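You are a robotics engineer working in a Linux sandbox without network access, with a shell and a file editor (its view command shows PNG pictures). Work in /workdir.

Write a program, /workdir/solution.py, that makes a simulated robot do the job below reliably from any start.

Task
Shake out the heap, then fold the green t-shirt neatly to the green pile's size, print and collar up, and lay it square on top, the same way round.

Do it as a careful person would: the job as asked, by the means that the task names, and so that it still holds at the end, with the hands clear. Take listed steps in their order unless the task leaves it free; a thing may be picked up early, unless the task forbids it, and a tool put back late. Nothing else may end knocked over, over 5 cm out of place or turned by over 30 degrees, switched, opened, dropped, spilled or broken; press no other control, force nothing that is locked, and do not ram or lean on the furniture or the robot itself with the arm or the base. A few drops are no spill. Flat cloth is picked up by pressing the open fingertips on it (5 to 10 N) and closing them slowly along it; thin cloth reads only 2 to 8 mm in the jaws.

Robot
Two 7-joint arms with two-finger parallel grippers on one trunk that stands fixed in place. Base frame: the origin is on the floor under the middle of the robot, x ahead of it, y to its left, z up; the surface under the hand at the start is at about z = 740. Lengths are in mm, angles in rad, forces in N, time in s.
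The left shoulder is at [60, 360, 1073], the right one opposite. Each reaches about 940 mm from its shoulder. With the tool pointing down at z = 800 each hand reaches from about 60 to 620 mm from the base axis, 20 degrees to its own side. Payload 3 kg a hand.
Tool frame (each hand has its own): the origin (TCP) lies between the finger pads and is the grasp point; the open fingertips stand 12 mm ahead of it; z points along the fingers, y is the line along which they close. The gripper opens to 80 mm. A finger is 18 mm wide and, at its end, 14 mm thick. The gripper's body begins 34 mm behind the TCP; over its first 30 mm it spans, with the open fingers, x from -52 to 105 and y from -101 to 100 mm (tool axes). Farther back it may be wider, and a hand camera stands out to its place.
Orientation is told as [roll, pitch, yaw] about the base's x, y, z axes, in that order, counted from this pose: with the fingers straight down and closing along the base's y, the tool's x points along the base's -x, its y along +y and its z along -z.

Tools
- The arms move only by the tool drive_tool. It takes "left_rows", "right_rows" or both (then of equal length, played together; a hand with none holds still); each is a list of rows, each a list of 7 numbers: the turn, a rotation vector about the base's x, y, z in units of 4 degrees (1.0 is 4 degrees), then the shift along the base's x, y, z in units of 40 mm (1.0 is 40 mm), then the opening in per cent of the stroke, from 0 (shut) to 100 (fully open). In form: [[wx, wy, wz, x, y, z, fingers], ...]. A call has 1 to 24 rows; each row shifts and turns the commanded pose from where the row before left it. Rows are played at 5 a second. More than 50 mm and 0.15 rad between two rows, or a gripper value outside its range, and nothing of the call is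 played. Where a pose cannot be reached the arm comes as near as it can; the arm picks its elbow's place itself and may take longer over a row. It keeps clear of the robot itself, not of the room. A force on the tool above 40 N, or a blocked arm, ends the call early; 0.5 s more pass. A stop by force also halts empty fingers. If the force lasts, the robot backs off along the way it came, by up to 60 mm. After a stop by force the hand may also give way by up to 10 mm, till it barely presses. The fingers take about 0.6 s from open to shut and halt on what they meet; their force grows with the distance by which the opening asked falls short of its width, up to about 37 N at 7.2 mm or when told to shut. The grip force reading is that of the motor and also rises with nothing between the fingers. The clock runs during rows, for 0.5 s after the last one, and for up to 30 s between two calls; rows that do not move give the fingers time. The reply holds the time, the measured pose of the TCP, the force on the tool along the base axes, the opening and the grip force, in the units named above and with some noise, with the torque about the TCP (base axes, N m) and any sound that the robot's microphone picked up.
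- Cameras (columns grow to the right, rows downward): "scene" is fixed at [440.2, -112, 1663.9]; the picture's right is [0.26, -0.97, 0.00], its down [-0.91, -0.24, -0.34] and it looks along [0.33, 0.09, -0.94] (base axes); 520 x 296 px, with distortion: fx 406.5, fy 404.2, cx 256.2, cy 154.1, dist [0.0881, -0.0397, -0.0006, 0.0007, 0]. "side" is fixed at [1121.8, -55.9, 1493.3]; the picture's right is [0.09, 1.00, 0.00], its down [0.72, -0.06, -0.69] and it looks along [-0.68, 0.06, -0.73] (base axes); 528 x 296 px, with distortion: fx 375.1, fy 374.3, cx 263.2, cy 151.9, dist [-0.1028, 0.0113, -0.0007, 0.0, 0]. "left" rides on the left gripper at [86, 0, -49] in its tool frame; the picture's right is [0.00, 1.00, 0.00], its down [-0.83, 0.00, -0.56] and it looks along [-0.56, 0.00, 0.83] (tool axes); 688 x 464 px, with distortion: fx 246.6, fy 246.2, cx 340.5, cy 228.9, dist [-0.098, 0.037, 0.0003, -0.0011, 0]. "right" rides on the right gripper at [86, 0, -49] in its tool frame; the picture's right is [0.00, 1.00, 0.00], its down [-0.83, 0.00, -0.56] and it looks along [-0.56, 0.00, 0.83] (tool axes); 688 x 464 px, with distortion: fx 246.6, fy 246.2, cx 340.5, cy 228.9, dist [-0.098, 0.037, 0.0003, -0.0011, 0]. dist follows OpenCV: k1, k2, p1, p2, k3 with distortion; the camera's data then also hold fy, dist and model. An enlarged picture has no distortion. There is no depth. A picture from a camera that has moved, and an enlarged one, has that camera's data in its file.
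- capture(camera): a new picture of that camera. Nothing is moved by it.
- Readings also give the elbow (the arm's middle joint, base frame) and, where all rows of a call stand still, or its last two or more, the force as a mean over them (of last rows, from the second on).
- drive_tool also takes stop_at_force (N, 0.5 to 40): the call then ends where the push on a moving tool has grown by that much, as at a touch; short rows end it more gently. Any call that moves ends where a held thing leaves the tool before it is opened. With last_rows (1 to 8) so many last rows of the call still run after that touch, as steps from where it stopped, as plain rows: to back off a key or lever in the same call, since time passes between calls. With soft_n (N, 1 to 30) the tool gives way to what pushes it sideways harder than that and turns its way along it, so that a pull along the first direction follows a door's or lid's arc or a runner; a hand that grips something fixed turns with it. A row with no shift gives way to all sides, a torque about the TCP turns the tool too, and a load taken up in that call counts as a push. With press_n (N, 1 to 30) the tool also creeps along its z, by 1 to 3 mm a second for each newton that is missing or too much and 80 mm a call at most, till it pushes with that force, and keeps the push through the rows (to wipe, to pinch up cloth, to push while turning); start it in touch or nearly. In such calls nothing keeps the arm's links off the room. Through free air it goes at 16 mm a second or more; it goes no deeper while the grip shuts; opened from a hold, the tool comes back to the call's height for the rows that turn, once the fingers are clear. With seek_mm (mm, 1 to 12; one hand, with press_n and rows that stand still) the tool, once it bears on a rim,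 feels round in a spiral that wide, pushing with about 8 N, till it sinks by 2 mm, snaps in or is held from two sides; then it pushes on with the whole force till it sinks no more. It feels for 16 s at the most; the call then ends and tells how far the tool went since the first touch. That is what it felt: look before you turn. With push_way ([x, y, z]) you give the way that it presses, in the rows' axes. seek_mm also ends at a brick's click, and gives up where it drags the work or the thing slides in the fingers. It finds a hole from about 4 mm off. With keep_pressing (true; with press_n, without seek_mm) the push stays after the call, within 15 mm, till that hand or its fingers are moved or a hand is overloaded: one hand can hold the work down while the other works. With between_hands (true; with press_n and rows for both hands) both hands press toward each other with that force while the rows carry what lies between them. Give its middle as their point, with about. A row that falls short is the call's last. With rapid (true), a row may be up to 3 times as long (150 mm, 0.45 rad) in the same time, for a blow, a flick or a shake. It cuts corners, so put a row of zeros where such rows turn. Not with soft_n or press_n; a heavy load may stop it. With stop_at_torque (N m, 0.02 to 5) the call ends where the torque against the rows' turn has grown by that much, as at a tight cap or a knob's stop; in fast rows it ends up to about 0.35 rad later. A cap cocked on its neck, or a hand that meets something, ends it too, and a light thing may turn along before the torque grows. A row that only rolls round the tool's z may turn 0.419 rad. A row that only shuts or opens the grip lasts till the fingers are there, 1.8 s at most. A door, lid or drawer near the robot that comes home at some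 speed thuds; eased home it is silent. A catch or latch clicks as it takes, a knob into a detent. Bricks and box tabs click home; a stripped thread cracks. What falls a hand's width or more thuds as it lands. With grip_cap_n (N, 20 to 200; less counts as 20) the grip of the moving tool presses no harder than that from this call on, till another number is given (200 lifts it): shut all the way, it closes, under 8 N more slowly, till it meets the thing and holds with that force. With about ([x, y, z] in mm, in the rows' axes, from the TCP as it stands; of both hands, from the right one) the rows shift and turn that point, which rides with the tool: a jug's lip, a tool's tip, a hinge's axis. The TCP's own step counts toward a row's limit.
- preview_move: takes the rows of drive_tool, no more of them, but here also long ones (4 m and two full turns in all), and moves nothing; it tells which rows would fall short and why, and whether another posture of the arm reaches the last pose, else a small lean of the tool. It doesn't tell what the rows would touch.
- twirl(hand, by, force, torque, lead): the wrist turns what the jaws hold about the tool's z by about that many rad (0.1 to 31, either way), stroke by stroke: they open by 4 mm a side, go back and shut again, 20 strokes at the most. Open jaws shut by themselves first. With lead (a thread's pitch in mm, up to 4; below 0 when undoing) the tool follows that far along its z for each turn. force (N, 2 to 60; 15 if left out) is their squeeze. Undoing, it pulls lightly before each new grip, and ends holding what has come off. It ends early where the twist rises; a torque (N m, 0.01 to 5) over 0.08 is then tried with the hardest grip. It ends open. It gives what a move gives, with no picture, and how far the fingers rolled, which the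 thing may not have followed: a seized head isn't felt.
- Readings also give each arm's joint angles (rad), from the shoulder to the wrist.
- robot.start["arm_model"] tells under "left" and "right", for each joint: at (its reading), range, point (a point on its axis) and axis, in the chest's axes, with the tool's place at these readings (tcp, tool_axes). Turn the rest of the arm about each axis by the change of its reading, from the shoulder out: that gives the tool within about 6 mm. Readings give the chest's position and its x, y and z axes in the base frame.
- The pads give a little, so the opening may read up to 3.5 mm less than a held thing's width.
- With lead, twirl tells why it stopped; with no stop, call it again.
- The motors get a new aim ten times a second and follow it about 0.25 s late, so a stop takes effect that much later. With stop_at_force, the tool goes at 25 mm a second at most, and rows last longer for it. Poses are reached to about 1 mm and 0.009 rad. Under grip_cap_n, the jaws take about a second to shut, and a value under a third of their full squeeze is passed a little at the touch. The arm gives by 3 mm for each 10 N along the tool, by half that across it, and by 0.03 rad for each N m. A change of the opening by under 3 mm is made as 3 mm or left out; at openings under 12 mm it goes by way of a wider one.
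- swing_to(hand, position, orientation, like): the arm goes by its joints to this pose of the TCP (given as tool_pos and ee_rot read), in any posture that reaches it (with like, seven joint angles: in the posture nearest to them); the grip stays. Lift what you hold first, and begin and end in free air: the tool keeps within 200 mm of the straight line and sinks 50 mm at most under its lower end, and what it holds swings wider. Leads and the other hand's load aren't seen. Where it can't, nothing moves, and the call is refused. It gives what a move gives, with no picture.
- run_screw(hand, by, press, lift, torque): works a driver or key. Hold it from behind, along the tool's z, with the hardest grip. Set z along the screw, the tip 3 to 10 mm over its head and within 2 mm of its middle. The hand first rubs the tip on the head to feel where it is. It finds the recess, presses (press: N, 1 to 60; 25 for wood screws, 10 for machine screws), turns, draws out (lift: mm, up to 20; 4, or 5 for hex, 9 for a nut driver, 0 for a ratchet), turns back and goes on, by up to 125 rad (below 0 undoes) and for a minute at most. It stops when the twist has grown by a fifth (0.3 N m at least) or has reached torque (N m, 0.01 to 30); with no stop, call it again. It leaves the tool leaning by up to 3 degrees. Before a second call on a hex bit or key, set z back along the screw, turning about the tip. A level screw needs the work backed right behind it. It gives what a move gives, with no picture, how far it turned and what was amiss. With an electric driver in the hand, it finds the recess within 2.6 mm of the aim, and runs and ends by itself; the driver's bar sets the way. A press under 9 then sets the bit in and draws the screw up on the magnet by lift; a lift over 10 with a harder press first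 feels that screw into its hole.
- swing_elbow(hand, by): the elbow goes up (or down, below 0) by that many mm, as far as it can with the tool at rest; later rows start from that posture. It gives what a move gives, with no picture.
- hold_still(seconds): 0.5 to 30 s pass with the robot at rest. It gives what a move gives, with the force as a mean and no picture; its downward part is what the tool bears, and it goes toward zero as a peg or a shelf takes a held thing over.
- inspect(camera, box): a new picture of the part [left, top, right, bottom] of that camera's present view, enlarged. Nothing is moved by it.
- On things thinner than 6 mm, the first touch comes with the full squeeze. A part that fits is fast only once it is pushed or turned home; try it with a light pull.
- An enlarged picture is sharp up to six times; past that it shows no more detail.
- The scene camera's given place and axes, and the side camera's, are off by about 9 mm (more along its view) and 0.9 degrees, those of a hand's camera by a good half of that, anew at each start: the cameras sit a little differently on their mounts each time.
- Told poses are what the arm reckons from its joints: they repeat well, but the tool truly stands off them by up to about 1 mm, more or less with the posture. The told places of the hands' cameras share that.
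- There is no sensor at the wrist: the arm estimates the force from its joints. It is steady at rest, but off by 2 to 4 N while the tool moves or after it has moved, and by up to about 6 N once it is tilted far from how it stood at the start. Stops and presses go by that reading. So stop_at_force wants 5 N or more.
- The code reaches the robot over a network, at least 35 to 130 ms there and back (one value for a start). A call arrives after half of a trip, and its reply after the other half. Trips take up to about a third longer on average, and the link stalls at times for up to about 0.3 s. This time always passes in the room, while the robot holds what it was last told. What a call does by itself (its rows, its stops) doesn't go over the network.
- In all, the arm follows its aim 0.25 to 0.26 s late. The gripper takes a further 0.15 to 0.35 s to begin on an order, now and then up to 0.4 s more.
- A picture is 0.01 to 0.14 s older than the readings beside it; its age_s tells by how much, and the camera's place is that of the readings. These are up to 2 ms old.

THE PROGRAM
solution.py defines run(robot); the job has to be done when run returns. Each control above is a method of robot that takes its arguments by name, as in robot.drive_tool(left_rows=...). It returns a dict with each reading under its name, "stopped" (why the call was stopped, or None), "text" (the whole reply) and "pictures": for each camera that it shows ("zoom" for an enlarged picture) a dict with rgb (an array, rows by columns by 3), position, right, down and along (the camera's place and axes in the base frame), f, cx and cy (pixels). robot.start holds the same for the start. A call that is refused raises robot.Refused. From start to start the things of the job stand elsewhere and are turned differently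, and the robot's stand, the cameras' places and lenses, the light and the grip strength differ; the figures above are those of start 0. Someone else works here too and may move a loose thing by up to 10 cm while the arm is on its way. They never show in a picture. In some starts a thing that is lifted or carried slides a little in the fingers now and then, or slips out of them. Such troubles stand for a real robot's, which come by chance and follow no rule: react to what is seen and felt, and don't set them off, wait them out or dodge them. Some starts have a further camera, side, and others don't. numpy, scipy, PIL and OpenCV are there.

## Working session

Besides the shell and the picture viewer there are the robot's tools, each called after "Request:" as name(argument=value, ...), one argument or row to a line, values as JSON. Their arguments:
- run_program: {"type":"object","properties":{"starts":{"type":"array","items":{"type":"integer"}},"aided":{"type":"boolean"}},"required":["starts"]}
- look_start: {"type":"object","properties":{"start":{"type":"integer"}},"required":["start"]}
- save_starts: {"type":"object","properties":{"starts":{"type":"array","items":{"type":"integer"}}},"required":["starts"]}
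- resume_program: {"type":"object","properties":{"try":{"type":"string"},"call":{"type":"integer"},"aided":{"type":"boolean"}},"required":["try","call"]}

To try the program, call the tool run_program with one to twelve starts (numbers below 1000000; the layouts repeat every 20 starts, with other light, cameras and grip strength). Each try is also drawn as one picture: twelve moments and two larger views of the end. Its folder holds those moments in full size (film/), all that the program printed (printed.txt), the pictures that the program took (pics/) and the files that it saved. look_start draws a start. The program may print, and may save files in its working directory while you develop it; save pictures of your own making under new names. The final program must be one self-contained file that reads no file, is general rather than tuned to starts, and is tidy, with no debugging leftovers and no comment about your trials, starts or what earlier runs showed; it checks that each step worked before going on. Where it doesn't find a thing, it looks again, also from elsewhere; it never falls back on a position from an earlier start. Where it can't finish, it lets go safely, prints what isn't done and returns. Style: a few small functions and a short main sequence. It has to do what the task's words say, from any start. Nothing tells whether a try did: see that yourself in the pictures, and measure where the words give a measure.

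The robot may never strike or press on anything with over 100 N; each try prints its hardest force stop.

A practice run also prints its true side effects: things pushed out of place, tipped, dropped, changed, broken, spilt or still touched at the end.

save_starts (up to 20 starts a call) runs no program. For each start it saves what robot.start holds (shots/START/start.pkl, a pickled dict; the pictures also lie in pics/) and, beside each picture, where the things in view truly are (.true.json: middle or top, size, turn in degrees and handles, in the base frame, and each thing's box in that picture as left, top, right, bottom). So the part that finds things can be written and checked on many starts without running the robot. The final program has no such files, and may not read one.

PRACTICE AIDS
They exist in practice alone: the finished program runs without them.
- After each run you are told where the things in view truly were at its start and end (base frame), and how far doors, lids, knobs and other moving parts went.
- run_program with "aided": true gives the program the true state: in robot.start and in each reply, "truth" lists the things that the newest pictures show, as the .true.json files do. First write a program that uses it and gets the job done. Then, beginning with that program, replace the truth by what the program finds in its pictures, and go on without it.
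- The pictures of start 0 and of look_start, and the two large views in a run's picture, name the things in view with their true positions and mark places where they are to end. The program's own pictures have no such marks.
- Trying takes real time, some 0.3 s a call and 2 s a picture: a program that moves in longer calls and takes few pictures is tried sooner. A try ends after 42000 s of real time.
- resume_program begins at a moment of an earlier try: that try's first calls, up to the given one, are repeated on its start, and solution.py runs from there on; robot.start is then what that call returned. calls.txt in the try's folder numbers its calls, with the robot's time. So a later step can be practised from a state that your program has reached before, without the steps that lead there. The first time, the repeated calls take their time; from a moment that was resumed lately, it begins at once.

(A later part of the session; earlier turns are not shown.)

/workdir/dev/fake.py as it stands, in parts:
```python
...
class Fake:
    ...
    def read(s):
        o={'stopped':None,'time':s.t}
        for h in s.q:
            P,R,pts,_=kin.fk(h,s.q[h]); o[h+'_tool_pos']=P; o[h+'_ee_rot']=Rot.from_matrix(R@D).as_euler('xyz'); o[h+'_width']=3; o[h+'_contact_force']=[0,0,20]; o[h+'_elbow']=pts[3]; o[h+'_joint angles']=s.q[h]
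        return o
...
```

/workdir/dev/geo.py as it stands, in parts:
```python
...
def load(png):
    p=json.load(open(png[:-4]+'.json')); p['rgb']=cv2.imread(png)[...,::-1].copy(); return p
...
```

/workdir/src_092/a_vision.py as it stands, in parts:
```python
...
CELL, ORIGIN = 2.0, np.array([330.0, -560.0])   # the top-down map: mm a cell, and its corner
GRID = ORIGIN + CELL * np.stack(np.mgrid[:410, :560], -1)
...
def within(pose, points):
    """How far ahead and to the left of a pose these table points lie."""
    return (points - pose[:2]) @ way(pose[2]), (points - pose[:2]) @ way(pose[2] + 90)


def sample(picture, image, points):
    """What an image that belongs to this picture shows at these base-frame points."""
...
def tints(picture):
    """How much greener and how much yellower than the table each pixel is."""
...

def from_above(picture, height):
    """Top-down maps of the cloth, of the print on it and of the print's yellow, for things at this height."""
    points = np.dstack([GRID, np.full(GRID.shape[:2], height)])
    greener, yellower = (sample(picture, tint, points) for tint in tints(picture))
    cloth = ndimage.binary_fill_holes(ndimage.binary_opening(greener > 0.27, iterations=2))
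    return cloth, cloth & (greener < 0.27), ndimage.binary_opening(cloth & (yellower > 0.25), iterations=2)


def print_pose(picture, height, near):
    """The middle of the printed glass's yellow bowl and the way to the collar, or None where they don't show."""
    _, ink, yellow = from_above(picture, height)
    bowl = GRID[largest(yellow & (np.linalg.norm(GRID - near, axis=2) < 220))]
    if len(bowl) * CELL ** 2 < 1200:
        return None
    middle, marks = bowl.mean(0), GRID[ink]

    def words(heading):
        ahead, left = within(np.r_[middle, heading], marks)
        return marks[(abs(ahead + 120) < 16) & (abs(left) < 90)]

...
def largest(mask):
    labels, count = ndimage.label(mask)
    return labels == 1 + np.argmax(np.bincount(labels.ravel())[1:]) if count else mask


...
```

```bash
cd /workdir/dev; cat me.py; cat vh.py; cat base.py | head -60
```

```text
"""Edge measures of the folded shirt on the pile, from the pictures of a try."""
import cv2,numpy as np,glob,sys,re
from t4 import *
exec(re.search(r'HALVED = .*?(?=def take_seams)',open('/workdir/src/c_steps.py').read(),re.S).group(0).replace('print(','(lambda *a:0)('))
class P: pass
for d in sorted(sum([glob.glob(f'../runs/{r}*') for r in sys.argv[1:]],[])):
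  try:
    r=d[8:]
    fs=sorted(glob.glob(f'{d}/pics/*_left.png'))
    ps=[load(f) for f in fs]
    ix=[i for i,p in enumerate(ps[:-1]) if abs(p['position'][1]-300)<8 and p['position'][0]<540 and ps[i+1]['position'][0]>700 and (g:=print_pose(p,790,np.array([590,300]))) is not None and abs(g[2]-80)<15]
    i0,i1=ix[-3],ix[-2]
    g=np.mean([print_pose(ps[i0+k],777,np.array([590,300])) for k in (0,1)],0); c=np.r_[on(g,38,0),g[2]]
    t=np.mean([print_pose(ps[i1+k],807,c[:2]) for k in (0,1)],0)
    top=np.r_[within(c,t[:2]),t[2]-c[2]]
    def ext(i,z):
        o=[]
        for k in (0,1):
            a,l=within(c,outline(largest(from_above(ps[i+k],z)[0]&(abs(within(c,GRID)[0])<225)&(abs(within(c,GRID)[1])<185))))
            o.append([a[abs(l)<95].max(), a[(l>110)&(l<120)].max(), a[(l<-110)&(l>-120)].max(), a[(l>60)&(l<120)].min(), a[(l<0)&(l>-60)].min(), l.max(), l[a>-120].min()])
        return np.mean(o,0)
    b=ext(i0,770); f=np.r_[ext(i1,782)[:3],ext(i1,795)[3:]]
    # halved
    rs=[load(f_) for f_ in sorted(glob.glob(f'{d}/pics/*_right.png'))[-2:]]
    pl=P(); pl.pose=c; h=[]
    for p in rs:
        gl,a,l=lying_shirt(p,pl,np.r_[on(HALVED,140,0),HALVED[2]],TABLE+6)
        h.append([a.max(),a[abs(l-140)<5].min(),a[abs(l)<5].min(),a[abs(l+140)<5].min(),l[np.argmax(np.where((l>25)&(l<125),a,0))]+70,gl[2]])
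    print(f'{r:13s} pile',np.int32(np.rint(c)),'top',np.round(top).astype(int),'bare',np.int32(np.rint(b)),'fold',np.int32(np.rint(f)),'halved',np.int32(np.rint(np.mean(h,0))))
  except Exception as e: print(r,'ERR',repr(e))
"""Doubled t-shirt from above (near and far view) for tries."""
import cv2,numpy as np,glob,sys,re
from t4 import *
out=[]
for d in sorted(sum([glob.glob(f'../runs/{r}*') for r in sys.argv[1:]],[])):
    rs=[load(f_) for f_ in sorted(glob.glob(f'{d}/pics/*_right.png'))[-2:]]
    row=[]
    for p in rs[:2]:
        g=print_pose(p,746,np.array([695,-200]))
        A,L=np.mgrid[250:-210:-1.25,300:-300:-1.25]
        im=np.uint8(sample(p,p['rgb'],np.dstack([on(g,A,L),np.full(A.shape,746)])))[...,::-1].copy()
        cv2.putText(im,d[8:],(3,14),0,0.5,(0,0,180),1)
        for a in (-145,): cv2.line(im,(0,int((250-a)/1.25)),(20,int((250-a)/1.25)),(0,0,180),1)
        row.append(im)
    out.append(np.hstack(row))
if len(out)%2: out.append(np.zeros_like(out[0]))
cv2.imwrite('v.png',np.uint8(np.clip(1.5*np.vstack([np.hstack(out[i:i+2]) for i in range(0,len(out),2)]),0,255)))
import time
import cv2
import numpy as np
from scipy.spatial.transform import Rotation as Rot

DOWN = np.diag([-1.0, 1.0, -1.0])
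HANDS = ("left", "right")
TABLE = 740.0
T0 = time.time()

def rpy(roll=0, pitch=0, yaw=0):
    return Rot.from_euler("xyz", [roll, pitch, yaw], degrees=True).as_matrix() @ DOWN

def frame(z, y):
    z = np.array(z, float); z /= np.linalg.norm(z)
    y = np.array(y, float); y -= z * (y @ z); y /= np.linalg.norm(y)
    return np.column_stack([np.cross(y, z), y, z])

def aim(heading=0, tilt=0, spin=0):
    """Fingers leaning by tilt toward heading, rolled by spin; as a tuple so that it can be blended."""
    return Rot.from_euler("ZYZ", [heading, -tilt, spin], degrees=True).as_matrix() @ DOWN

class Bot:
    def __init__(self, robot):
        self.robot = robot
        self.now = dict(robot.start)
        self.grip = {h: (0.0 if self.now[h + "_width"] < 15 else min(80, self.now[h + "_width"])) for h in HANDS}
    def take(self, r):
        self.now.update(r)
        return r
    def pos(self, h): return np.array(self.now[h + "_tool_pos"], float)
    def rot(self, h): return Rot.from_euler("xyz", self.now[h + "_ee_rot"]).as_matrix() @ DOWN
    def width(self, h): return self.now[h + "_width"]
    def play(self, paths, **opt):
        """paths: hand -> list of (pos, rot, grip mm), one a row"""
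        n = len(next(iter(paths.values())))
        for k in range(0, n, 24):
            args = {}
            for h, path in paths.items():
                p, R = (self.pos(h), self.rot(h)) if k == 0 else path[k - 1][:2]
                rows = []
                for q, S, g in path[k:k + 24]:
                    w = Rot.from_matrix(S @ R.T).as_rotvec(degrees=True) / 4
                    rows.append([float(v) for v in (*w, *((np.array(q) - p) / 40), min(100, g / 0.8))])
                    p, R = np.array(q, float), S
                    self.grip[h] = g
                args[h + "_rows"] = rows
            big = max(max(np.linalg.norm(r[:3]) * np.radians(4) / 0.149, np.linalg.norm(r[3:6]) * 40 / 49.9) for rows in args.values() for r in rows)
            r = self.take(self.robot.drive_tool(**args, **opt, **({"rapid": True} if big > 1 else {})))
            if r["stopped"]:
                print("stopped:", r["stopped"])
                break
        return r
    def go(self, speed=240, hold=0, opt={}, ease=True, **routes):
        """routes: hand=[(pos, rot, grip), ...] waypoints of equal number; None keeps."""
        keys = {}
        for h, route in routes.items():
            route = [route] if isinstance(route, tuple) else route
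            ks = [(self.pos(h), self.rot(h), self.grip[h])]
            for w in route:
```

```bash
cd /workdir/dev; cat t4.py | head -30; cat > w1.py <<'EOF'
import cv2,numpy as np,glob,sys,re
from t4 import *
out=[]
for f in ['120','122']:
    p=load(f'../runs/092_start407/pics/{f}_right.png')
    near=np.array([695,-191.])
    cloth,ink,yellow=from_above(p,746)
    bowl = GRID[largest(yellow & (np.linalg.norm(GRID - near, axis=2) < 220))]
    middle, marks = bowl.mean(0), GRID[ink]
    def words(heading):
        ahead, left = within(np.r_[middle, heading], marks)
        return marks[(abs(ahead + 120) < 16) & (abs(left) < 90)]
    found = max(map(words, range(0, 360, 2)), key=len)
    print(f,len(bowl)*4,len(found)*4,print_pose(p,746,near))
    im=np.uint8(sample(p,p['rgb'],np.dstack([GRID,np.full(GRID.shape[:2],746)])))[...,::-1]
    m=np.dstack([cloth*80,ink*255,yellow*255]).astype(np.uint8)
    out.append(np.hstack([im[60:340,:380],m[60:340,:380]])[::-1,::-1])
cv2.imwrite('v.png',cv2.resize(np.vstack(out),None,fx=1.8,fy=1.8))
EOF
python w1.py
```

```text
import sys; sys.path[:0]=['/workdir/src','/workdir/dev']
exec(open('/workdir/src/a_vision.py').read())
from geo import load
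import glob
def paint(p,z,polys=(),pts=()):
    rgb=np.uint8(sample(p,p['rgb'],np.dstack([GRID,np.full(GRID.shape[:2],z)]))).copy()
    c,ink,y=from_above(p,z)
    rgb[c^ndimage.binary_erosion(c)]=(0,0,255); rgb[y^ndimage.binary_erosion(y)]=(255,0,255)
    for pose,o in polys:
        q=(on(pose,*np.array(o,float).T)-ORIGIN)/CELL
        cv2.polylines(rgb,[np.int32(np.rint(q[:,::-1]))],False,(255,0,0),1)
    for q in pts: cv2.circle(rgb,tuple(np.int32((np.array(q[:2])-ORIGIN)/CELL)[::-1].tolist()),3,(255,255,0),1)
    return rgb[::-1,::-1]
def sheet(ims,n=3):
    while len(ims)%n: ims.append(np.zeros_like(ims[0]))
    cv2.imwrite('/workdir/dev/v.png',np.vstack([np.hstack(ims[i:i+n]) for i in range(0,len(ims),n)])[...,::-1])
def last(run,cam,k=-1):
    return load(sorted(glob.glob(f'/workdir/runs/{run}/pics/*_{cam}.png'))[k])
if __name__=='__main__':
    ims=[]
    for r in ('018_start2','018_start11'):
        p=last(r,'right'); c,ink,y=from_above(p,TABLE+3)
        for O in (SHOULDERS,[(-40,-150)]+SHOULDERS[1:-1]+[(-40,150)]):
            pose,q=match(c,O,range(180,280,4)); print(r,np.round(pose),q); ims.append(paint(p,TABLE+3,[(pose,O)]))
    sheet(ims,2)
120 2140 2384 [ 684.20934579 -210.32897196   11.43119865]
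122 2204 0 None
```

View /workdir/dev/v.png

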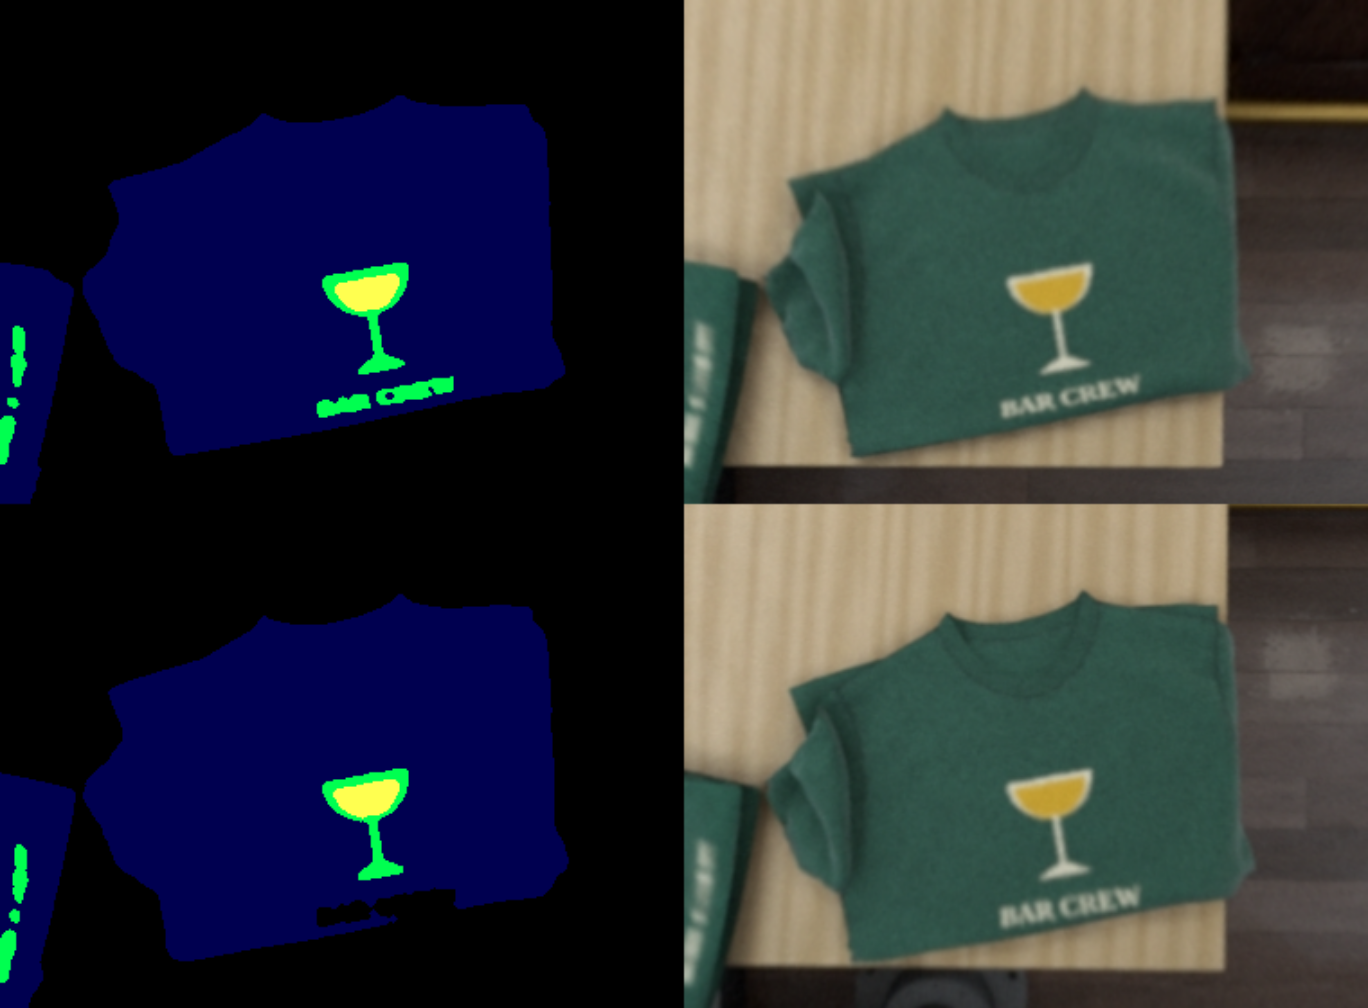

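```bash
cd /workdir; python - <<'EOF'
s=open('src/a_vision.py').read()
old=s[s.index('def from_above'):s.index('    def words(heading)')]
new='''def from_above(picture, height):
    """Top-down maps of the cloth, of all that is green and of the print's yellow, for things at this height."""
    points = np.dstack([GRID, np.full(GRID.shape[:2], height)])
    greener, yellower = (sample(picture, tint, points) for tint in tints(picture))
    cloth = ndimage.binary_fill_holes(ndimage.binary_opening(greener > 0.27, iterations=2))
    return cloth, greener > 0.27, ndimage.binary_opening(cloth & (yellower > 0.25), iterations=2)


def print_pose(picture, height, near):
    """The middle of the printed glass's yellow bowl and the way to the collar, or None where they don't show."""
    cloth, green, yellow = from_above(picture, height)
    bowl = GRID[largest(yellow & (np.linalg.norm(GRID - near, axis=2) < 220))]
    if len(bowl) * CELL ** 2 < 1200:
        return None
    middle = bowl.mean(0)
    hull = cv2.convexHull(cv2.findNonZero(np.uint8(cloth & (np.linalg.norm(GRID - middle, axis=2) < 175))))
    marks = GRID[ndimage.binary_erosion(cv2.fillConvexPoly(np.zeros(cloth.shape), hull, 1), iterations=2) & ~green]

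'''
open('src/a_vision.py','w').write(s.replace(old,new))
EOF
cd dev; cat > w2.py <<'EOF'
import cv2,numpy as np,glob,sys,re
from t4 import *
old={}; exec(open('/workdir/src_092/a_vision.py').read(),old)
D=[]
for f in sorted(glob.glob('../runs/0[89]*/pics/*_left.png')+glob.glob('../runs/0[89]*/pics/*_right.png')):
    if not re.search(r'/0(81|82|91|92)_',f): continue
    p=load(f)
    if p['position'][2]<1150 or p['along'][2]>-0.6: continue
    h,near=(790,np.array([680,300.])) if 'left' in f else (746,np.array([720,-170.]))
    a,b=old['print_pose'](p,h,near),print_pose(p,h,near)
    if (a is None)!=(b is None): print(f,a,b)
    elif a is not None:
        D.append(b-a)
        if abs(b-a).max()>0.5: print('diff',f,np.round(a,1),np.round(b,1))
D=np.array(D); print(len(D),D.mean(0),D.std(0),abs(D).max(0))
EOF
time python w2.py
```

```text
diff ../runs/082_start219/pics/146_left.png [576.3 294.8  81.1] [576.3 294.8  80.6]
diff ../runs/082_start219/pics/168_left.png [609.6 277.3  33.5] [609.6 277.3  30.3]
diff ../runs/082_start224/pics/185_left.png [681.5 280.7  33.8] [681.5 280.7  35.7]
diff ../runs/091_start303/pics/070_left.png [587.6 268.2  78.9] [587.6 268.2  80.5]
../runs/092_start407/pics/122_right.png None [ 682.39927405 -209.75680581    9.25953747]
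diff ../runs/092_start413/pics/121_right.png [ 691.3 -205.2    9.2] [ 691.3 -205.2   10.7]
479 [0.         0.         0.00386385] [0.         0.         0.20074068] [0.         0.         3.18913027]
real	1m14.729s
user	1m3.912s
sys	0m13.238s
```

```bash
cd /workdir/dev; cat > w3.py <<'EOF'
import cv2,numpy as np,glob,sys,re
from t4 import *
out=[]
for f in ['082_start219/pics/168_left','082_start224/pics/185_left','091_start303/pics/070_left','092_start407/pics/122_right','092_start413/pics/121_right','092_start407/pics/120_right']:
    p=load(f'../runs/{f}.png')
    h,near=(790,np.array([680,300.])) if 'left' in f else (746,np.array([720,-170.]))
    cloth,green,yellow=from_above(p,h)
    g=print_pose(p,h,near); middle=g[:2]
    hull = cv2.convexHull(cv2.findNonZero(np.uint8(cloth & (np.linalg.norm(GRID - middle, axis=2) < 175))))
    ink=ndimage.binary_erosion(cv2.fillConvexPoly(np.zeros(cloth.shape), hull, 1), iterations=2) & ~green
    im=np.uint8(sample(p,p['rgb'],np.dstack([GRID,np.full(GRID.shape[:2],h)])))[...,::-1]
    m=np.dstack([cloth*80,ink*255,yellow*255]).astype(np.uint8)
    i,j=np.int32((middle-ORIGIN)/CELL)
    out.append(np.vstack([im[i-100:i+100,j-100:j+100],m[i-100:i+100,j-100:j+100]])[::-1,::-1])
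cv2.imwrite('v.png',cv2.resize(np.hstack(out),None,fx=1.6,fy=1.6))
EOF
python w3.py
```

```text
(no output)
```

View /workdir/dev/v.png

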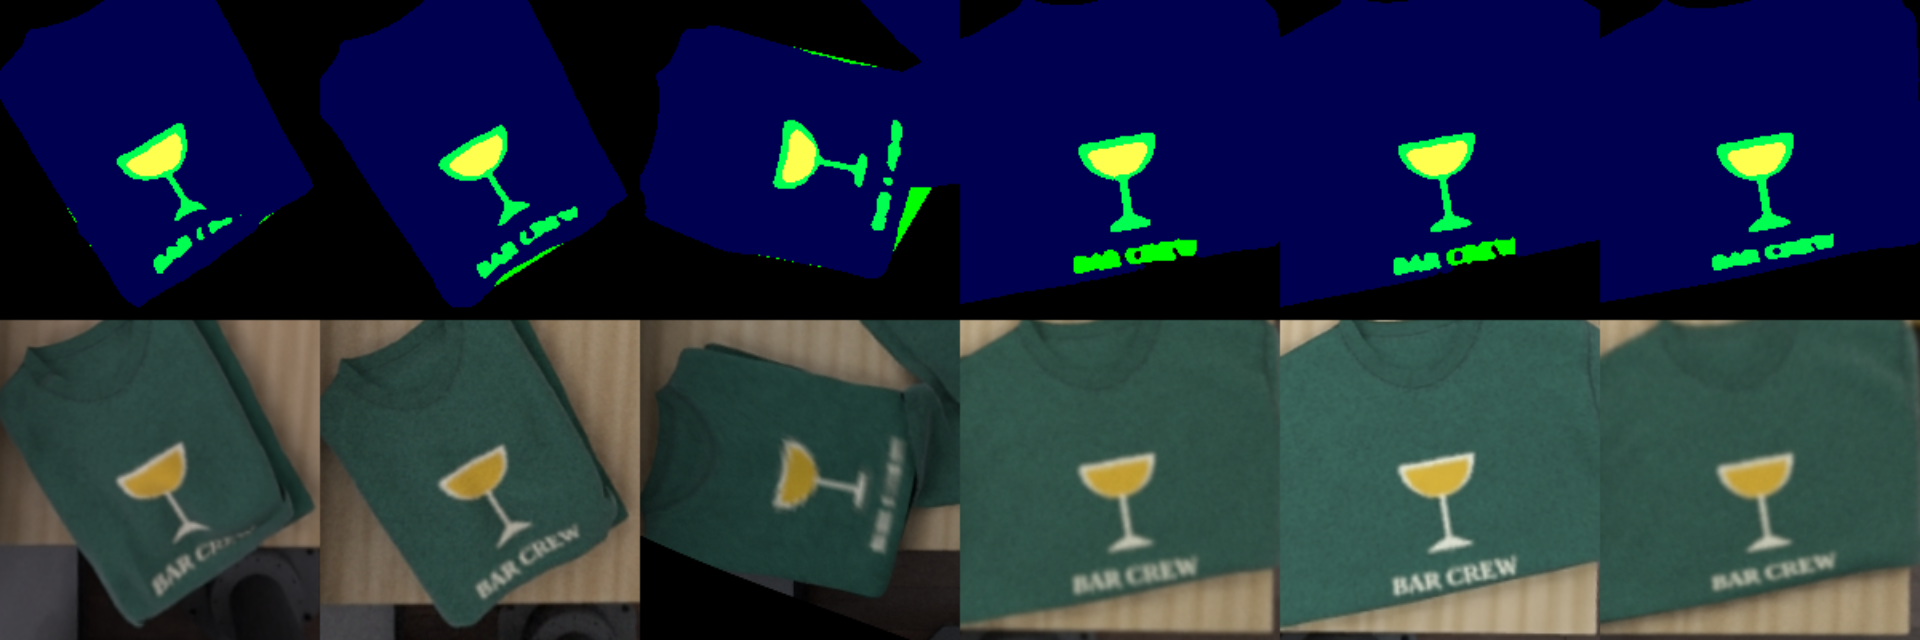

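```bash
cd /workdir/dev; cat > w4.py <<'EOF'
import cv2,numpy as np,glob,sys,re
from t4 import *
old={}; exec(open('/workdir/src_092/a_vision.py').read(),old)
for d in sorted(glob.glob('../runs/08[12]*')+glob.glob('../runs/09[12]*')):
  for cam,fs in (('right',sorted(glob.glob(d+'/pics/*_right.png'))[-4:-2]),('left',sorted(glob.glob(d+'/pics/*_left.png'))[1:3]),('left',sorted(glob.glob(d+'/pics/*_left.png'))[-2:])):
    o=[]
    for f in fs:
        p=load(f)
        h,near=(790,np.array([680,300.])) if 'left' in f else (746,np.array([720,-170.]))
        g=old['print_pose'](p,h,near)
        if g is None: continue
        cloth,ink,_=old['from_above'](p,h)
        pts=np.dstack([GRID, np.full(GRID.shape[:2], h)])
        gr,ye=(sample(p,t,pts) for t in tints(p))
        a,l=within(g,GRID)
        w=ink&(abs(a+120)<16)&(abs(l)<90)
        rim=ndimage.binary_dilation(cloth,iterations=4)&~cloth&(GRID[...,0]>560)&(GRID[...,0]<950)&(GRID[...,1]>-350)&(GRID[...,1]<480)
        o.append(f'words {np.round(np.percentile(ye[w],[5,50,95]),2)} rim {np.round(np.percentile(ye[rim],[5,25,50,95]),2)}')
    print(d[8:],cam,*o)
EOF
python w4.py
```

```text
081_start212 right words [-0.11 -0.1  -0.09] rim [-0.08 -0.06 -0.04 -0.  ] words [-0.1  -0.1  -0.08] rim [-0.07 -0.04 -0.03  0.03]
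081_start212 left words [-0.13 -0.12 -0.11] rim [-0.12 -0.08 -0.06 -0.02] words [-0.13 -0.12 -0.12] rim [-0.09 -0.07 -0.05 -0.01]
081_start212 left words [-0.14 -0.13 -0.12] rim [-0.11 -0.08 -0.06 -0.02] words [-0.14 -0.13 -0.12] rim [-0.11 -0.07 -0.05 -0.01]
081_start213 right words [-0.12 -0.12 -0.11] rim [-0.09 -0.07 -0.05 -0.02] words [-0.11 -0.1  -0.09] rim [-0.08 -0.05 -0.03  0.02]
081_start213 left words [-0.14 -0.13 -0.11] rim [-0.12 -0.09 -0.07 -0.01] words [-0.15 -0.13 -0.11] rim [-0.12 -0.08 -0.05  0.01]
081_start213 left words [-0.15 -0.13 -0.12] rim [-0.13 -0.09 -0.06 -0.01] words [-0.15 -0.13 -0.12] rim [-0.12 -0.08 -0.06 -0.01]
081_start214 right words [-0.12 -0.11 -0.1 ] rim [-0.09 -0.07 -0.05 -0.  ] words [-0.1  -0.1  -0.09] rim [-0.07 -0.05 -0.03  0.03]
081_start214 left words [-0.14 -0.14 -0.13] rim [-0.11 -0.09 -0.07 -0.02] words [-0.14 -0.13 -0.12] rim [-0.1  -0.08 -0.06 -0.01]
081_start214 left words [-0.15 -0.14 -0.14] rim [-0.13 -0.09 -0.07 -0.03] words [-0.15 -0.14 -0.13] rim [-0.12 -0.08 -0.05 -0.01]
081_start215 right words [-0.12 -0.11 -0.1 ] rim [-0.08 -0.06 -0.05  0.01] words [-0.1  -0.09 -0.08] rim [-0.07 -0.04 -0.02  0.04]
081_start215 left words [-0.16 -0.14 -0.13] rim [-0.13 -0.09 -0.07 -0.02] words [-0.15 -0.14 -0.12] rim [-0.12 -0.08 -0.06  0.01]
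081_start215 left words [-0.17 -0.15 -0.13] rim [-0.13 -0.09 -0.07 -0.02] words [-0.16 -0.15 -0.13] rim [-0.12 -0.09 -0.06 -0.01]
081_start216 right words [-0.12 -0.11 -0.1 ] rim [-0.09 -0.07 -0.05 -0.01] words [-0.1  -0.09 -0.08] rim [-0.08 -0.05 -0.03  0.03]
081_start216 left words [-0.14 -0.13 -0.13] rim [-0.12 -0.08 -0.07 -0.02] words [-0.13 -0.13 -0.12] rim [-0.11 -0.08 -0.06 -0.  ]
081_start216 left words [-0.15 -0.14 -0.13] rim [-0.12 -0.08 -0.06 -0.02] words [-0.14 -0.14 -0.13] rim [-0.11 -0.08 -0.06 -0.01]
082_start217 right words [-0.12 -0.11 -0.1 ] rim [-0.08 -0.06 -0.05 -0.  ] words [-0.12 -0.11 -0.09] rim [-0.07 -0.04 -0.03  0.02]
082_start217 left words [-0.13 -0.13 -0.12] rim [-0.11 -0.08 -0.06 -0.02] words [-0.14 -0.13 -0.12] rim [-0.11 -0.08 -0.05  0.  ]
082_start217 left words [-0.13 -0.13 -0.12] rim [-0.12 -0.08 -0.06 -0.01] words [-0.13 -0.13 -0.12] rim [-0.1  -0.07 -0.05 -0.  ]
082_start218 right words [-0.13 -0.11 -0.1 ] rim [-0.08 -0.06 -0.05 -0.  ] words [-0.11 -0.1  -0.08] rim [-0.06 -0.04 -0.02  0.03]
082_start218 left words [-0.14 -0.13 -0.12] rim [-0.11 -0.07 -0.05 -0.01] words [-0.14 -0.13 -0.12] rim [-0.1  -0.07 -0.05 -0.  ]
082_start218 left words [-0.14 -0.13 -0.12] rim [-0.1  -0.07 -0.06 -0.02] words [-0.15 -0.14 -0.12] rim [-0.1  -0.07 -0.05 -0.01]
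082_start219 right words [-0.12 -0.11 -0.1 ] rim [-0.08 -0.06 -0.05 -0.01] words [-0.1  -0.09 -0.08] rim [-0.06 -0.04 -0.02  0.03]
082_start219 left words [-0.14 -0.13 -0.12] rim [-0.12 -0.08 -0.07 -0.02] words [-0.13 -0.13 -0.12] rim [-0.1  -0.07 -0.06 -0.01]
082_start219 left words [-0.15 -0.14 -0.13] rim [-0.12 -0.08 -0.06 -0.03] words [-0.14 -0.13 -0.12] rim [-0.11 -0.07 -0.05 -0.01]
082_start222 right words [-0.13 -0.12 -0.1 ] rim [-0.09 -0.07 -0.06 -0.  ] words [-0.11 -0.1  -0.08] rim [-0.06 -0.04 -0.03  0.04]
082_start222 left words [-0.14 -0.13 -0.12] rim [-0.12 -0.08 -0.06 -0.02] words [-0.14 -0.13 -0.12] rim [-0.1  -0.07 -0.05 -0.01]
082_start222 left words [-0.15 -0.14 -0.13] rim [-0.12 -0.09 -0.07 -0.03] words [-0.15 -0.14 -0.12] rim [-0.11 -0.08 -0.06 -0.02]
082_start224 right words [-0.12 -0.11 -0.1 ] rim [-0.09 -0.07 -0.05  0.  ] words [-0.1  -0.09 -0.08] rim [-0.07 -0.04 -0.03  0.03]
082_start224 left words [-0.15 -0.14 -0.13] rim [-0.12 -0.09 -0.07 -0.02] words [-0.15 -0.14 -0.12] rim [-0.11 -0.08 -0.06 -0.  ]
082_start224 left words [-0.16 -0.15 -0.14] rim [-0.13 -0.1  -0.07 -0.02] words [-0.16 -0.15 -0.13] rim [-0.13 -0.09 -0.06 -0.01]
091_start300 right words [-0.11 -0.11 -0.1 ] rim [-0.08 -0.06 -0.05 -0.  ] words [-0.1  -0.09 -0.08] rim [-0.07 -0.04 -0.03  0.03]
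091_start300 left words [-0.15 -0.14 -0.13] rim [-0.11 -0.09 -0.07 -0.02] words [-0.14 -0.13 -0.12] rim [-0.11 -0.08 -0.06 -0.02]
091_start300 left words [-0.16 -0.15 -0.13] rim [-0.13 -0.1  -0.08 -0.03] words [-0.16 -0.15 -0.13] rim [-0.13 -0.1  -0.07 -0.02]
091_start301 right words [-0.12 -0.11 -0.1 ] rim [-0.08 -0.06 -0.05  0.01] words [-0.1  -0.1  -0.08] rim [-0.07 -0.04 -0.03  0.05]
091_start301 left words [-0.14 -0.13 -0.11] rim [-0.12 -0.08 -0.06 -0.02] words [-0.14 -0.13 -0.12] rim [-0.1  -0.08 -0.06 -0.01]
091_start301 left words [-0.15 -0.14 -0.12] rim [-0.12 -0.09 -0.07 -0.02] words [-0.15 -0.14 -0.12] rim [-0.12 -0.09 -0.06 -0.01]
091_start303 right words [-0.12 -0.11 -0.09] rim [-0.08 -0.06 -0.05 -0.  ] words [-0.1  -0.1  -0.08] rim [-0.06 -0.04 -0.02  0.03]
091_start303 left words [-0.14 -0.13 -0.12] rim [-0.11 -0.08 -0.06 -0.02] words [-0.14 -0.13 -0.12] rim [-0.11 -0.08 -0.06 -0.02]
091_start303 left words [-0.15 -0.14 -0.13] rim [-0.13 -0.09 -0.07 -0.03] words [-0.15 -0.14 -0.13] rim [-0.12 -0.08 -0.06 -0.01]
091_start305 right words [-0.12 -0.11 -0.1 ] rim [-0.09 -0.06 -0.05 -0.01] words [-0.1  -0.09 -0.08] rim [-0.07 -0.04 -0.03  0.03]
091_start305 left words [-0.14 -0.13 -0.12] rim [-0.11 -0.08 -0.06 -0.02] words [-0.14 -0.13 -0.12] rim [-0.1  -0.08 -0.06 -0.02]
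091_start305 left words [-0.15 -0.14 -0.13] rim [-0.12 -0.09 -0.07 -0.03] words [-0.15 -0.14 -0.13] rim [-0.12 -0.09 -0.06 -0.02]
091_start317 right words [-0.12 -0.11 -0.1 ] rim [-0.08 -0.06 -0.05 -0.01] words [-0.1  -0.09 -0.08] rim [-0.05 -0.04 -0.02  0.03]
091_start317 left words [-0.14 -0.13 -0.12] rim [-0.12 -0.09 -0.06 -0.02] words [-0.14 -0.13 -0.12] rim [-0.11 -0.08 -0.06  0.01]
091_start317 left words [-0.15 -0.14 -0.13] rim [-0.12 -0.09 -0.07 -0.03] words [-0.15 -0.14 -0.13] rim [-0.12 -0.08 -0.06 -0.01]
091_start319 right words [-0.12 -0.11 -0.1 ] rim [-0.09 -0.07 -0.05 -0.  ] words [-0.1  -0.09 -0.08] rim [-0.07 -0.04 -0.03  0.03]
091_start319 left words [-0.14 -0.13 -0.12] rim [-0.11 -0.08 -0.07 -0.03] words [-0.14 -0.13 -0.12] rim [-0.1  -0.08 -0.06 -0.01]
091_start319 left words [-0.15 -0.14 -0.13] rim [-0.12 -0.09 -0.07 -0.03] words [-0.15 -0.14 -0.13] rim [-0.12 -0.08 -0.06 -0.01]
092_start402 right words [-0.12 -0.11 -0.1 ] rim [-0.08 -0.07 -0.05 -0.01] words [-0.1  -0.1  -0.09] rim [-0.06 -0.04 -0.03  0.03]
092_start402 left words [-0.14 -0.13 -0.12] rim [-0.11 -0.08 -0.06 -0.02] words [-0.13 -0.12 -0.12] rim [-0.1  -0.07 -0.05 -0.01]
092_start402 left words [-0.15 -0.14 -0.13] rim [-0.12 -0.09 -0.07 -0.03] words [-0.14 -0.13 -0.12] rim [-0.1  -0.08 -0.06 -0.02]
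092_start404 right words [-0.12 -0.11 -0.09] rim [-0.09 -0.07 -0.05 -0.  ] words [-0.1  -0.09 -0.08] rim [-0.07 -0.04 -0.03  0.03]
092_start404 left words [-0.14 -0.13 -0.12] rim [-0.13 -0.09 -0.07 -0.02] words [-0.14 -0.13 -0.12] rim [-0.11 -0.08 -0.06 -0.  ]
092_start404 left words [-0.15 -0.14 -0.13] rim [-0.13 -0.1  -0.07 -0.03] words [-0.15 -0.14 -0.13] rim [-0.12 -0.08 -0.06 -0.01]
092_start407 right
092_start407 left words [-0.15 -0.14 -0.13] rim [-0.12 -0.09 -0.07 -0.02] words [-0.14 -0.13 -0.13] rim [-0.11 -0.08 -0.06  0.  ]
092_start407 left words [-0.15 -0.14 -0.13] rim [-0.1  -0.08 -0.07 -0.03] words [-0.15 -0.14 -0.13] rim [-0.09 -0.07 -0.06 -0.02]
092_start409 right words [-0.13 -0.11 -0.1 ] rim [-0.08 -0.06 -0.05 -0.  ] words [-0.11 -0.1  -0.08] rim [-0.06 -0.04 -0.02  0.03]
092_start409 left words [-0.15 -0.14 -0.12] rim [-0.12 -0.09 -0.07 -0.02] words [-0.15 -0.13 -0.12] rim [-0.12 -0.08 -0.06  0.  ]
092_start409 left words [-0.16 -0.14 -0.13] rim [-0.13 -0.09 -0.07 -0.02] words [-0.15 -0.14 -0.12] rim [-0.13 -0.08 -0.06 -0.01]
092_start413 right words [-0.11 -0.11 -0.09] rim [-0.07 -0.05 -0.04  0.01] words [-0.1  -0.09 -0.08] rim [-0.06 -0.03 -0.02  0.04]
092_start413 left words [-0.15 -0.13 -0.12] rim [-0.12 -0.09 -0.07 -0.02] words [-0.14 -0.13 -0.12] rim [-0.12 -0.08 -0.06 -0.  ]
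092_start413 left words [-0.15 -0.14 -0.13] rim [-0.12 -0.09 -0.06 -0.02] words [-0.15 -0.14 -0.12] rim [-0.12 -0.08 -0.06 -0.02]
092_start418 right words [-0.11 -0.1  -0.1 ] rim [-0.08 -0.06 -0.05 -0.  ] words [-0.1  -0.1  -0.09] rim [-0.07 -0.04 -0.03  0.03]
092_start418 left words [-0.14 -0.13 -0.11] rim [-0.11 -0.08 -0.06 -0.02] words [-0.14 -0.13 -0.12] rim [-0.1  -0.07 -0.05 -0.  ]
092_start418 left words [-0.14 -0.13 -0.12] rim [-0.1  -0.07 -0.06 -0.02] words [-0.14 -0.13 -0.12] rim [-0.1  -0.07 -0.05 -0.01]
```

```bash
cd /workdir; python - <<'EOF'
s=open('src/a_vision.py').read()
old=s[s.index('    hull = cv2.convexHull(cv2.findNonZero'):s.index('    def words(heading)')]
new='''    hull = cv2.convexHull(cv2.findNonZero(np.uint8(cloth & (np.linalg.norm(GRID - middle, axis=2) < 160))))
    inside = ndimage.binary_erosion(cv2.fillConvexPoly(np.zeros(cloth.shape), hull, 1), iterations=7)
    marks = GRID[ndimage.binary_dilation(inside & ~green, iterations=6, mask=~green)]

'''
open('src/a_vision.py','w').write(s.replace(old,new))
EOF
cd dev; time python w2.py
```

```text
../runs/092_start407/pics/122_right.png None [ 682.39927405 -209.75680581    9.25953747]
diff ../runs/092_start413/pics/121_right.png [ 691.3 -205.2    9.2] [ 691.3 -205.2   10.7]
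479 [0.         0.         0.00318905] [0.         0.         0.06972284] [0.         0.         1.52755414]
real	1m14.391s
user	1m5.222s
sys	0m12.565s
```

```bash
cd /workdir/dev; python me.py 081 082 091 092; diff ../src_091/c_steps.py ../src_092/c_steps.py; python vb.py $(cd ../runs; ls -d 092*|grep -v 407) 091_start300
```

```text
081_start212  pile [589 319  80] top [-37   9   2] bare [ 172  151  152 -186 -209  145 -150] fold [ 183  162  157 -191 -190  151 -145] halved [ 217 -140 -142 -144  138   12]
081_start213  pile [592 322  81] top [-24  -2   4] bare [ 166  145  144 -181 -182  140 -145] fold [ 186  160  169 -187 -177  140 -141] halved [ 217 -153 -152 -149  138   10]
081_start214  pile [584 314  81] top [-30   4   3] bare [ 168  147  146 -183 -185  142 -148] fold [ 184  163  164 -193 -182  144 -143] halved [ 216 -150 -146 -140  131   11]
081_start215  pile [589 318  80] top [-34  -4   3] bare [ 170  150  150 -186 -186  144 -149] fold [ 186  168  169 -190 -181  146 -145] halved [ 220 -144 -142 -146  138   12]
081_start216  pile [585 320  81] top [-29  -5   1] bare [ 167  147  146 -182 -183  142 -148] fold [ 180  157  164 -191 -190  147 -143] halved [ 205 -153 -152 -151  146   10]
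082_start217 ERR Trouble('the print does not show')
082_start218  pile [589 323  81] top [-39   4   0] bare [ 169  148  148 -183 -185  142 -148] fold [ 183  165  154 -188 -196  147 -143] halved [ 217 -141 -143 -144  137   12]
082_start219  pile [594 324  76] top [-30  10   5] bare [ 169  149  148 -184 -186  142 -148] fold [ 187  168  163 -184 -177  147 -143] halved [ 217 -146 -146 -146  137   12]
082_start222  pile [582 315  82] top [-30   6   2] bare [ 165  145  145 -181 -182  140 -147] fold [ 181  164  155 -185 -183  143 -142] halved [ 219 -147 -144 -146  140   13]
082_start224  pile [583 314  82] top [-32   4   3] bare [ 166  145  145 -182 -203  140 -147] fold [ 181  163  160 -185 -180  146 -143] halved [ 218 -142 -144 -145  138   12]
091_start300  pile [591 324  79] top [-25   7   3] bare [ 172  151  151 -186 -188  145 -151] fold [ 194  179  179 -195 -186  151 -147] halved [ 219 -155 -156 -158  137   11]
091_start301  pile [585 321  81] top [-30   5   3] bare [ 171  151  150 -185 -207  146 -148] fold [ 193  173  171 -189 -182  151 -146] halved [ 217 -149 -148 -147  137   13]
091_start303  pile [594 324  80] top [-27   0   2] bare [ 167  147  146 -183 -184  142 -152] fold [ 191  168  168 -190 -180  144 -151] halved [ 225 -155 -155 -153  140   10]
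091_start305  pile [593 321  80] top [-28   5   3] bare [ 166  146  146 -183 -184  142 -146] fold [ 188  169  172 -193 -178  142 -145] halved [ 216 -151 -148 -146  133   11]
091_start317  pile [596 322  78] top [-34   4   3] bare [ 169  148  148 -184 -185  143 -148] fold [ 183  162  165 -188 -179  144 -145] halved [ 216 -140 -144 -145  135   13]
091_start319  pile [581 314  82] top [-21  -1   4] bare [ 169  150  148 -185 -186  145 -150] fold [ 195  175  181 -194 -179  154 -147] halved [ 217 -152 -155 -158  139   12]
092_start402  pile [600 322  77] top [-25  -2   5] bare [ 166  145  145 -182 -183  141 -148] fold [ 195  168  175 -181 -174  144 -144] halved [ 217 -139 -140 -142  138   12]
092_start404  pile [601 326  75] top [-37   2   3] bare [ 168  147  147 -184 -185  142 -148] fold [ 179  160  154 -187 -189  149 -146] halved [ 216 -147 -147 -149  147   13]
092_start407 ERR Trouble('the print does not show')
092_start409  pile [597 326  76] top [-34   4   4] bare [ 166  145  145 -183 -184  141 -146] fold [ 179  159  161 -193 -183  143 -145] halved [ 219 -141 -146 -148  140   12]
092_start413  pile [594 324  79] top [-37   0   1] bare [ 168  148  148 -184 -185  143 -149] fold [ 181  163  167 -185 -178  144 -146] halved [ 218 -143 -127 -137  143   11]
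092_start418  pile [591 322  79] top [-34   7   3] bare [ 170  150  150 -185 -186  143 -149] fold [ 187  169  167 -190 -182  150 -147] halved [ 217 -139 -139 -143  134   12]
247c247
< BOWL_TO_FOLD, BOWL_TO_COLLAR, HALF_WIDTH = 142, 217, 140
---
> BOWL_TO_FOLD, BOWL_TO_COLLAR, HALF_WIDTH = 138, 217, 140
316c316
<     first, last = (np.r_[on(pile.pose, half - below - back, 0), pile.pose[2] - 90] for back in (8, 2))
---
>     first, last = (np.r_[on(pile.pose, half - below - back, 0), pile.pose[2] - 90] for back in (10, 3))
```

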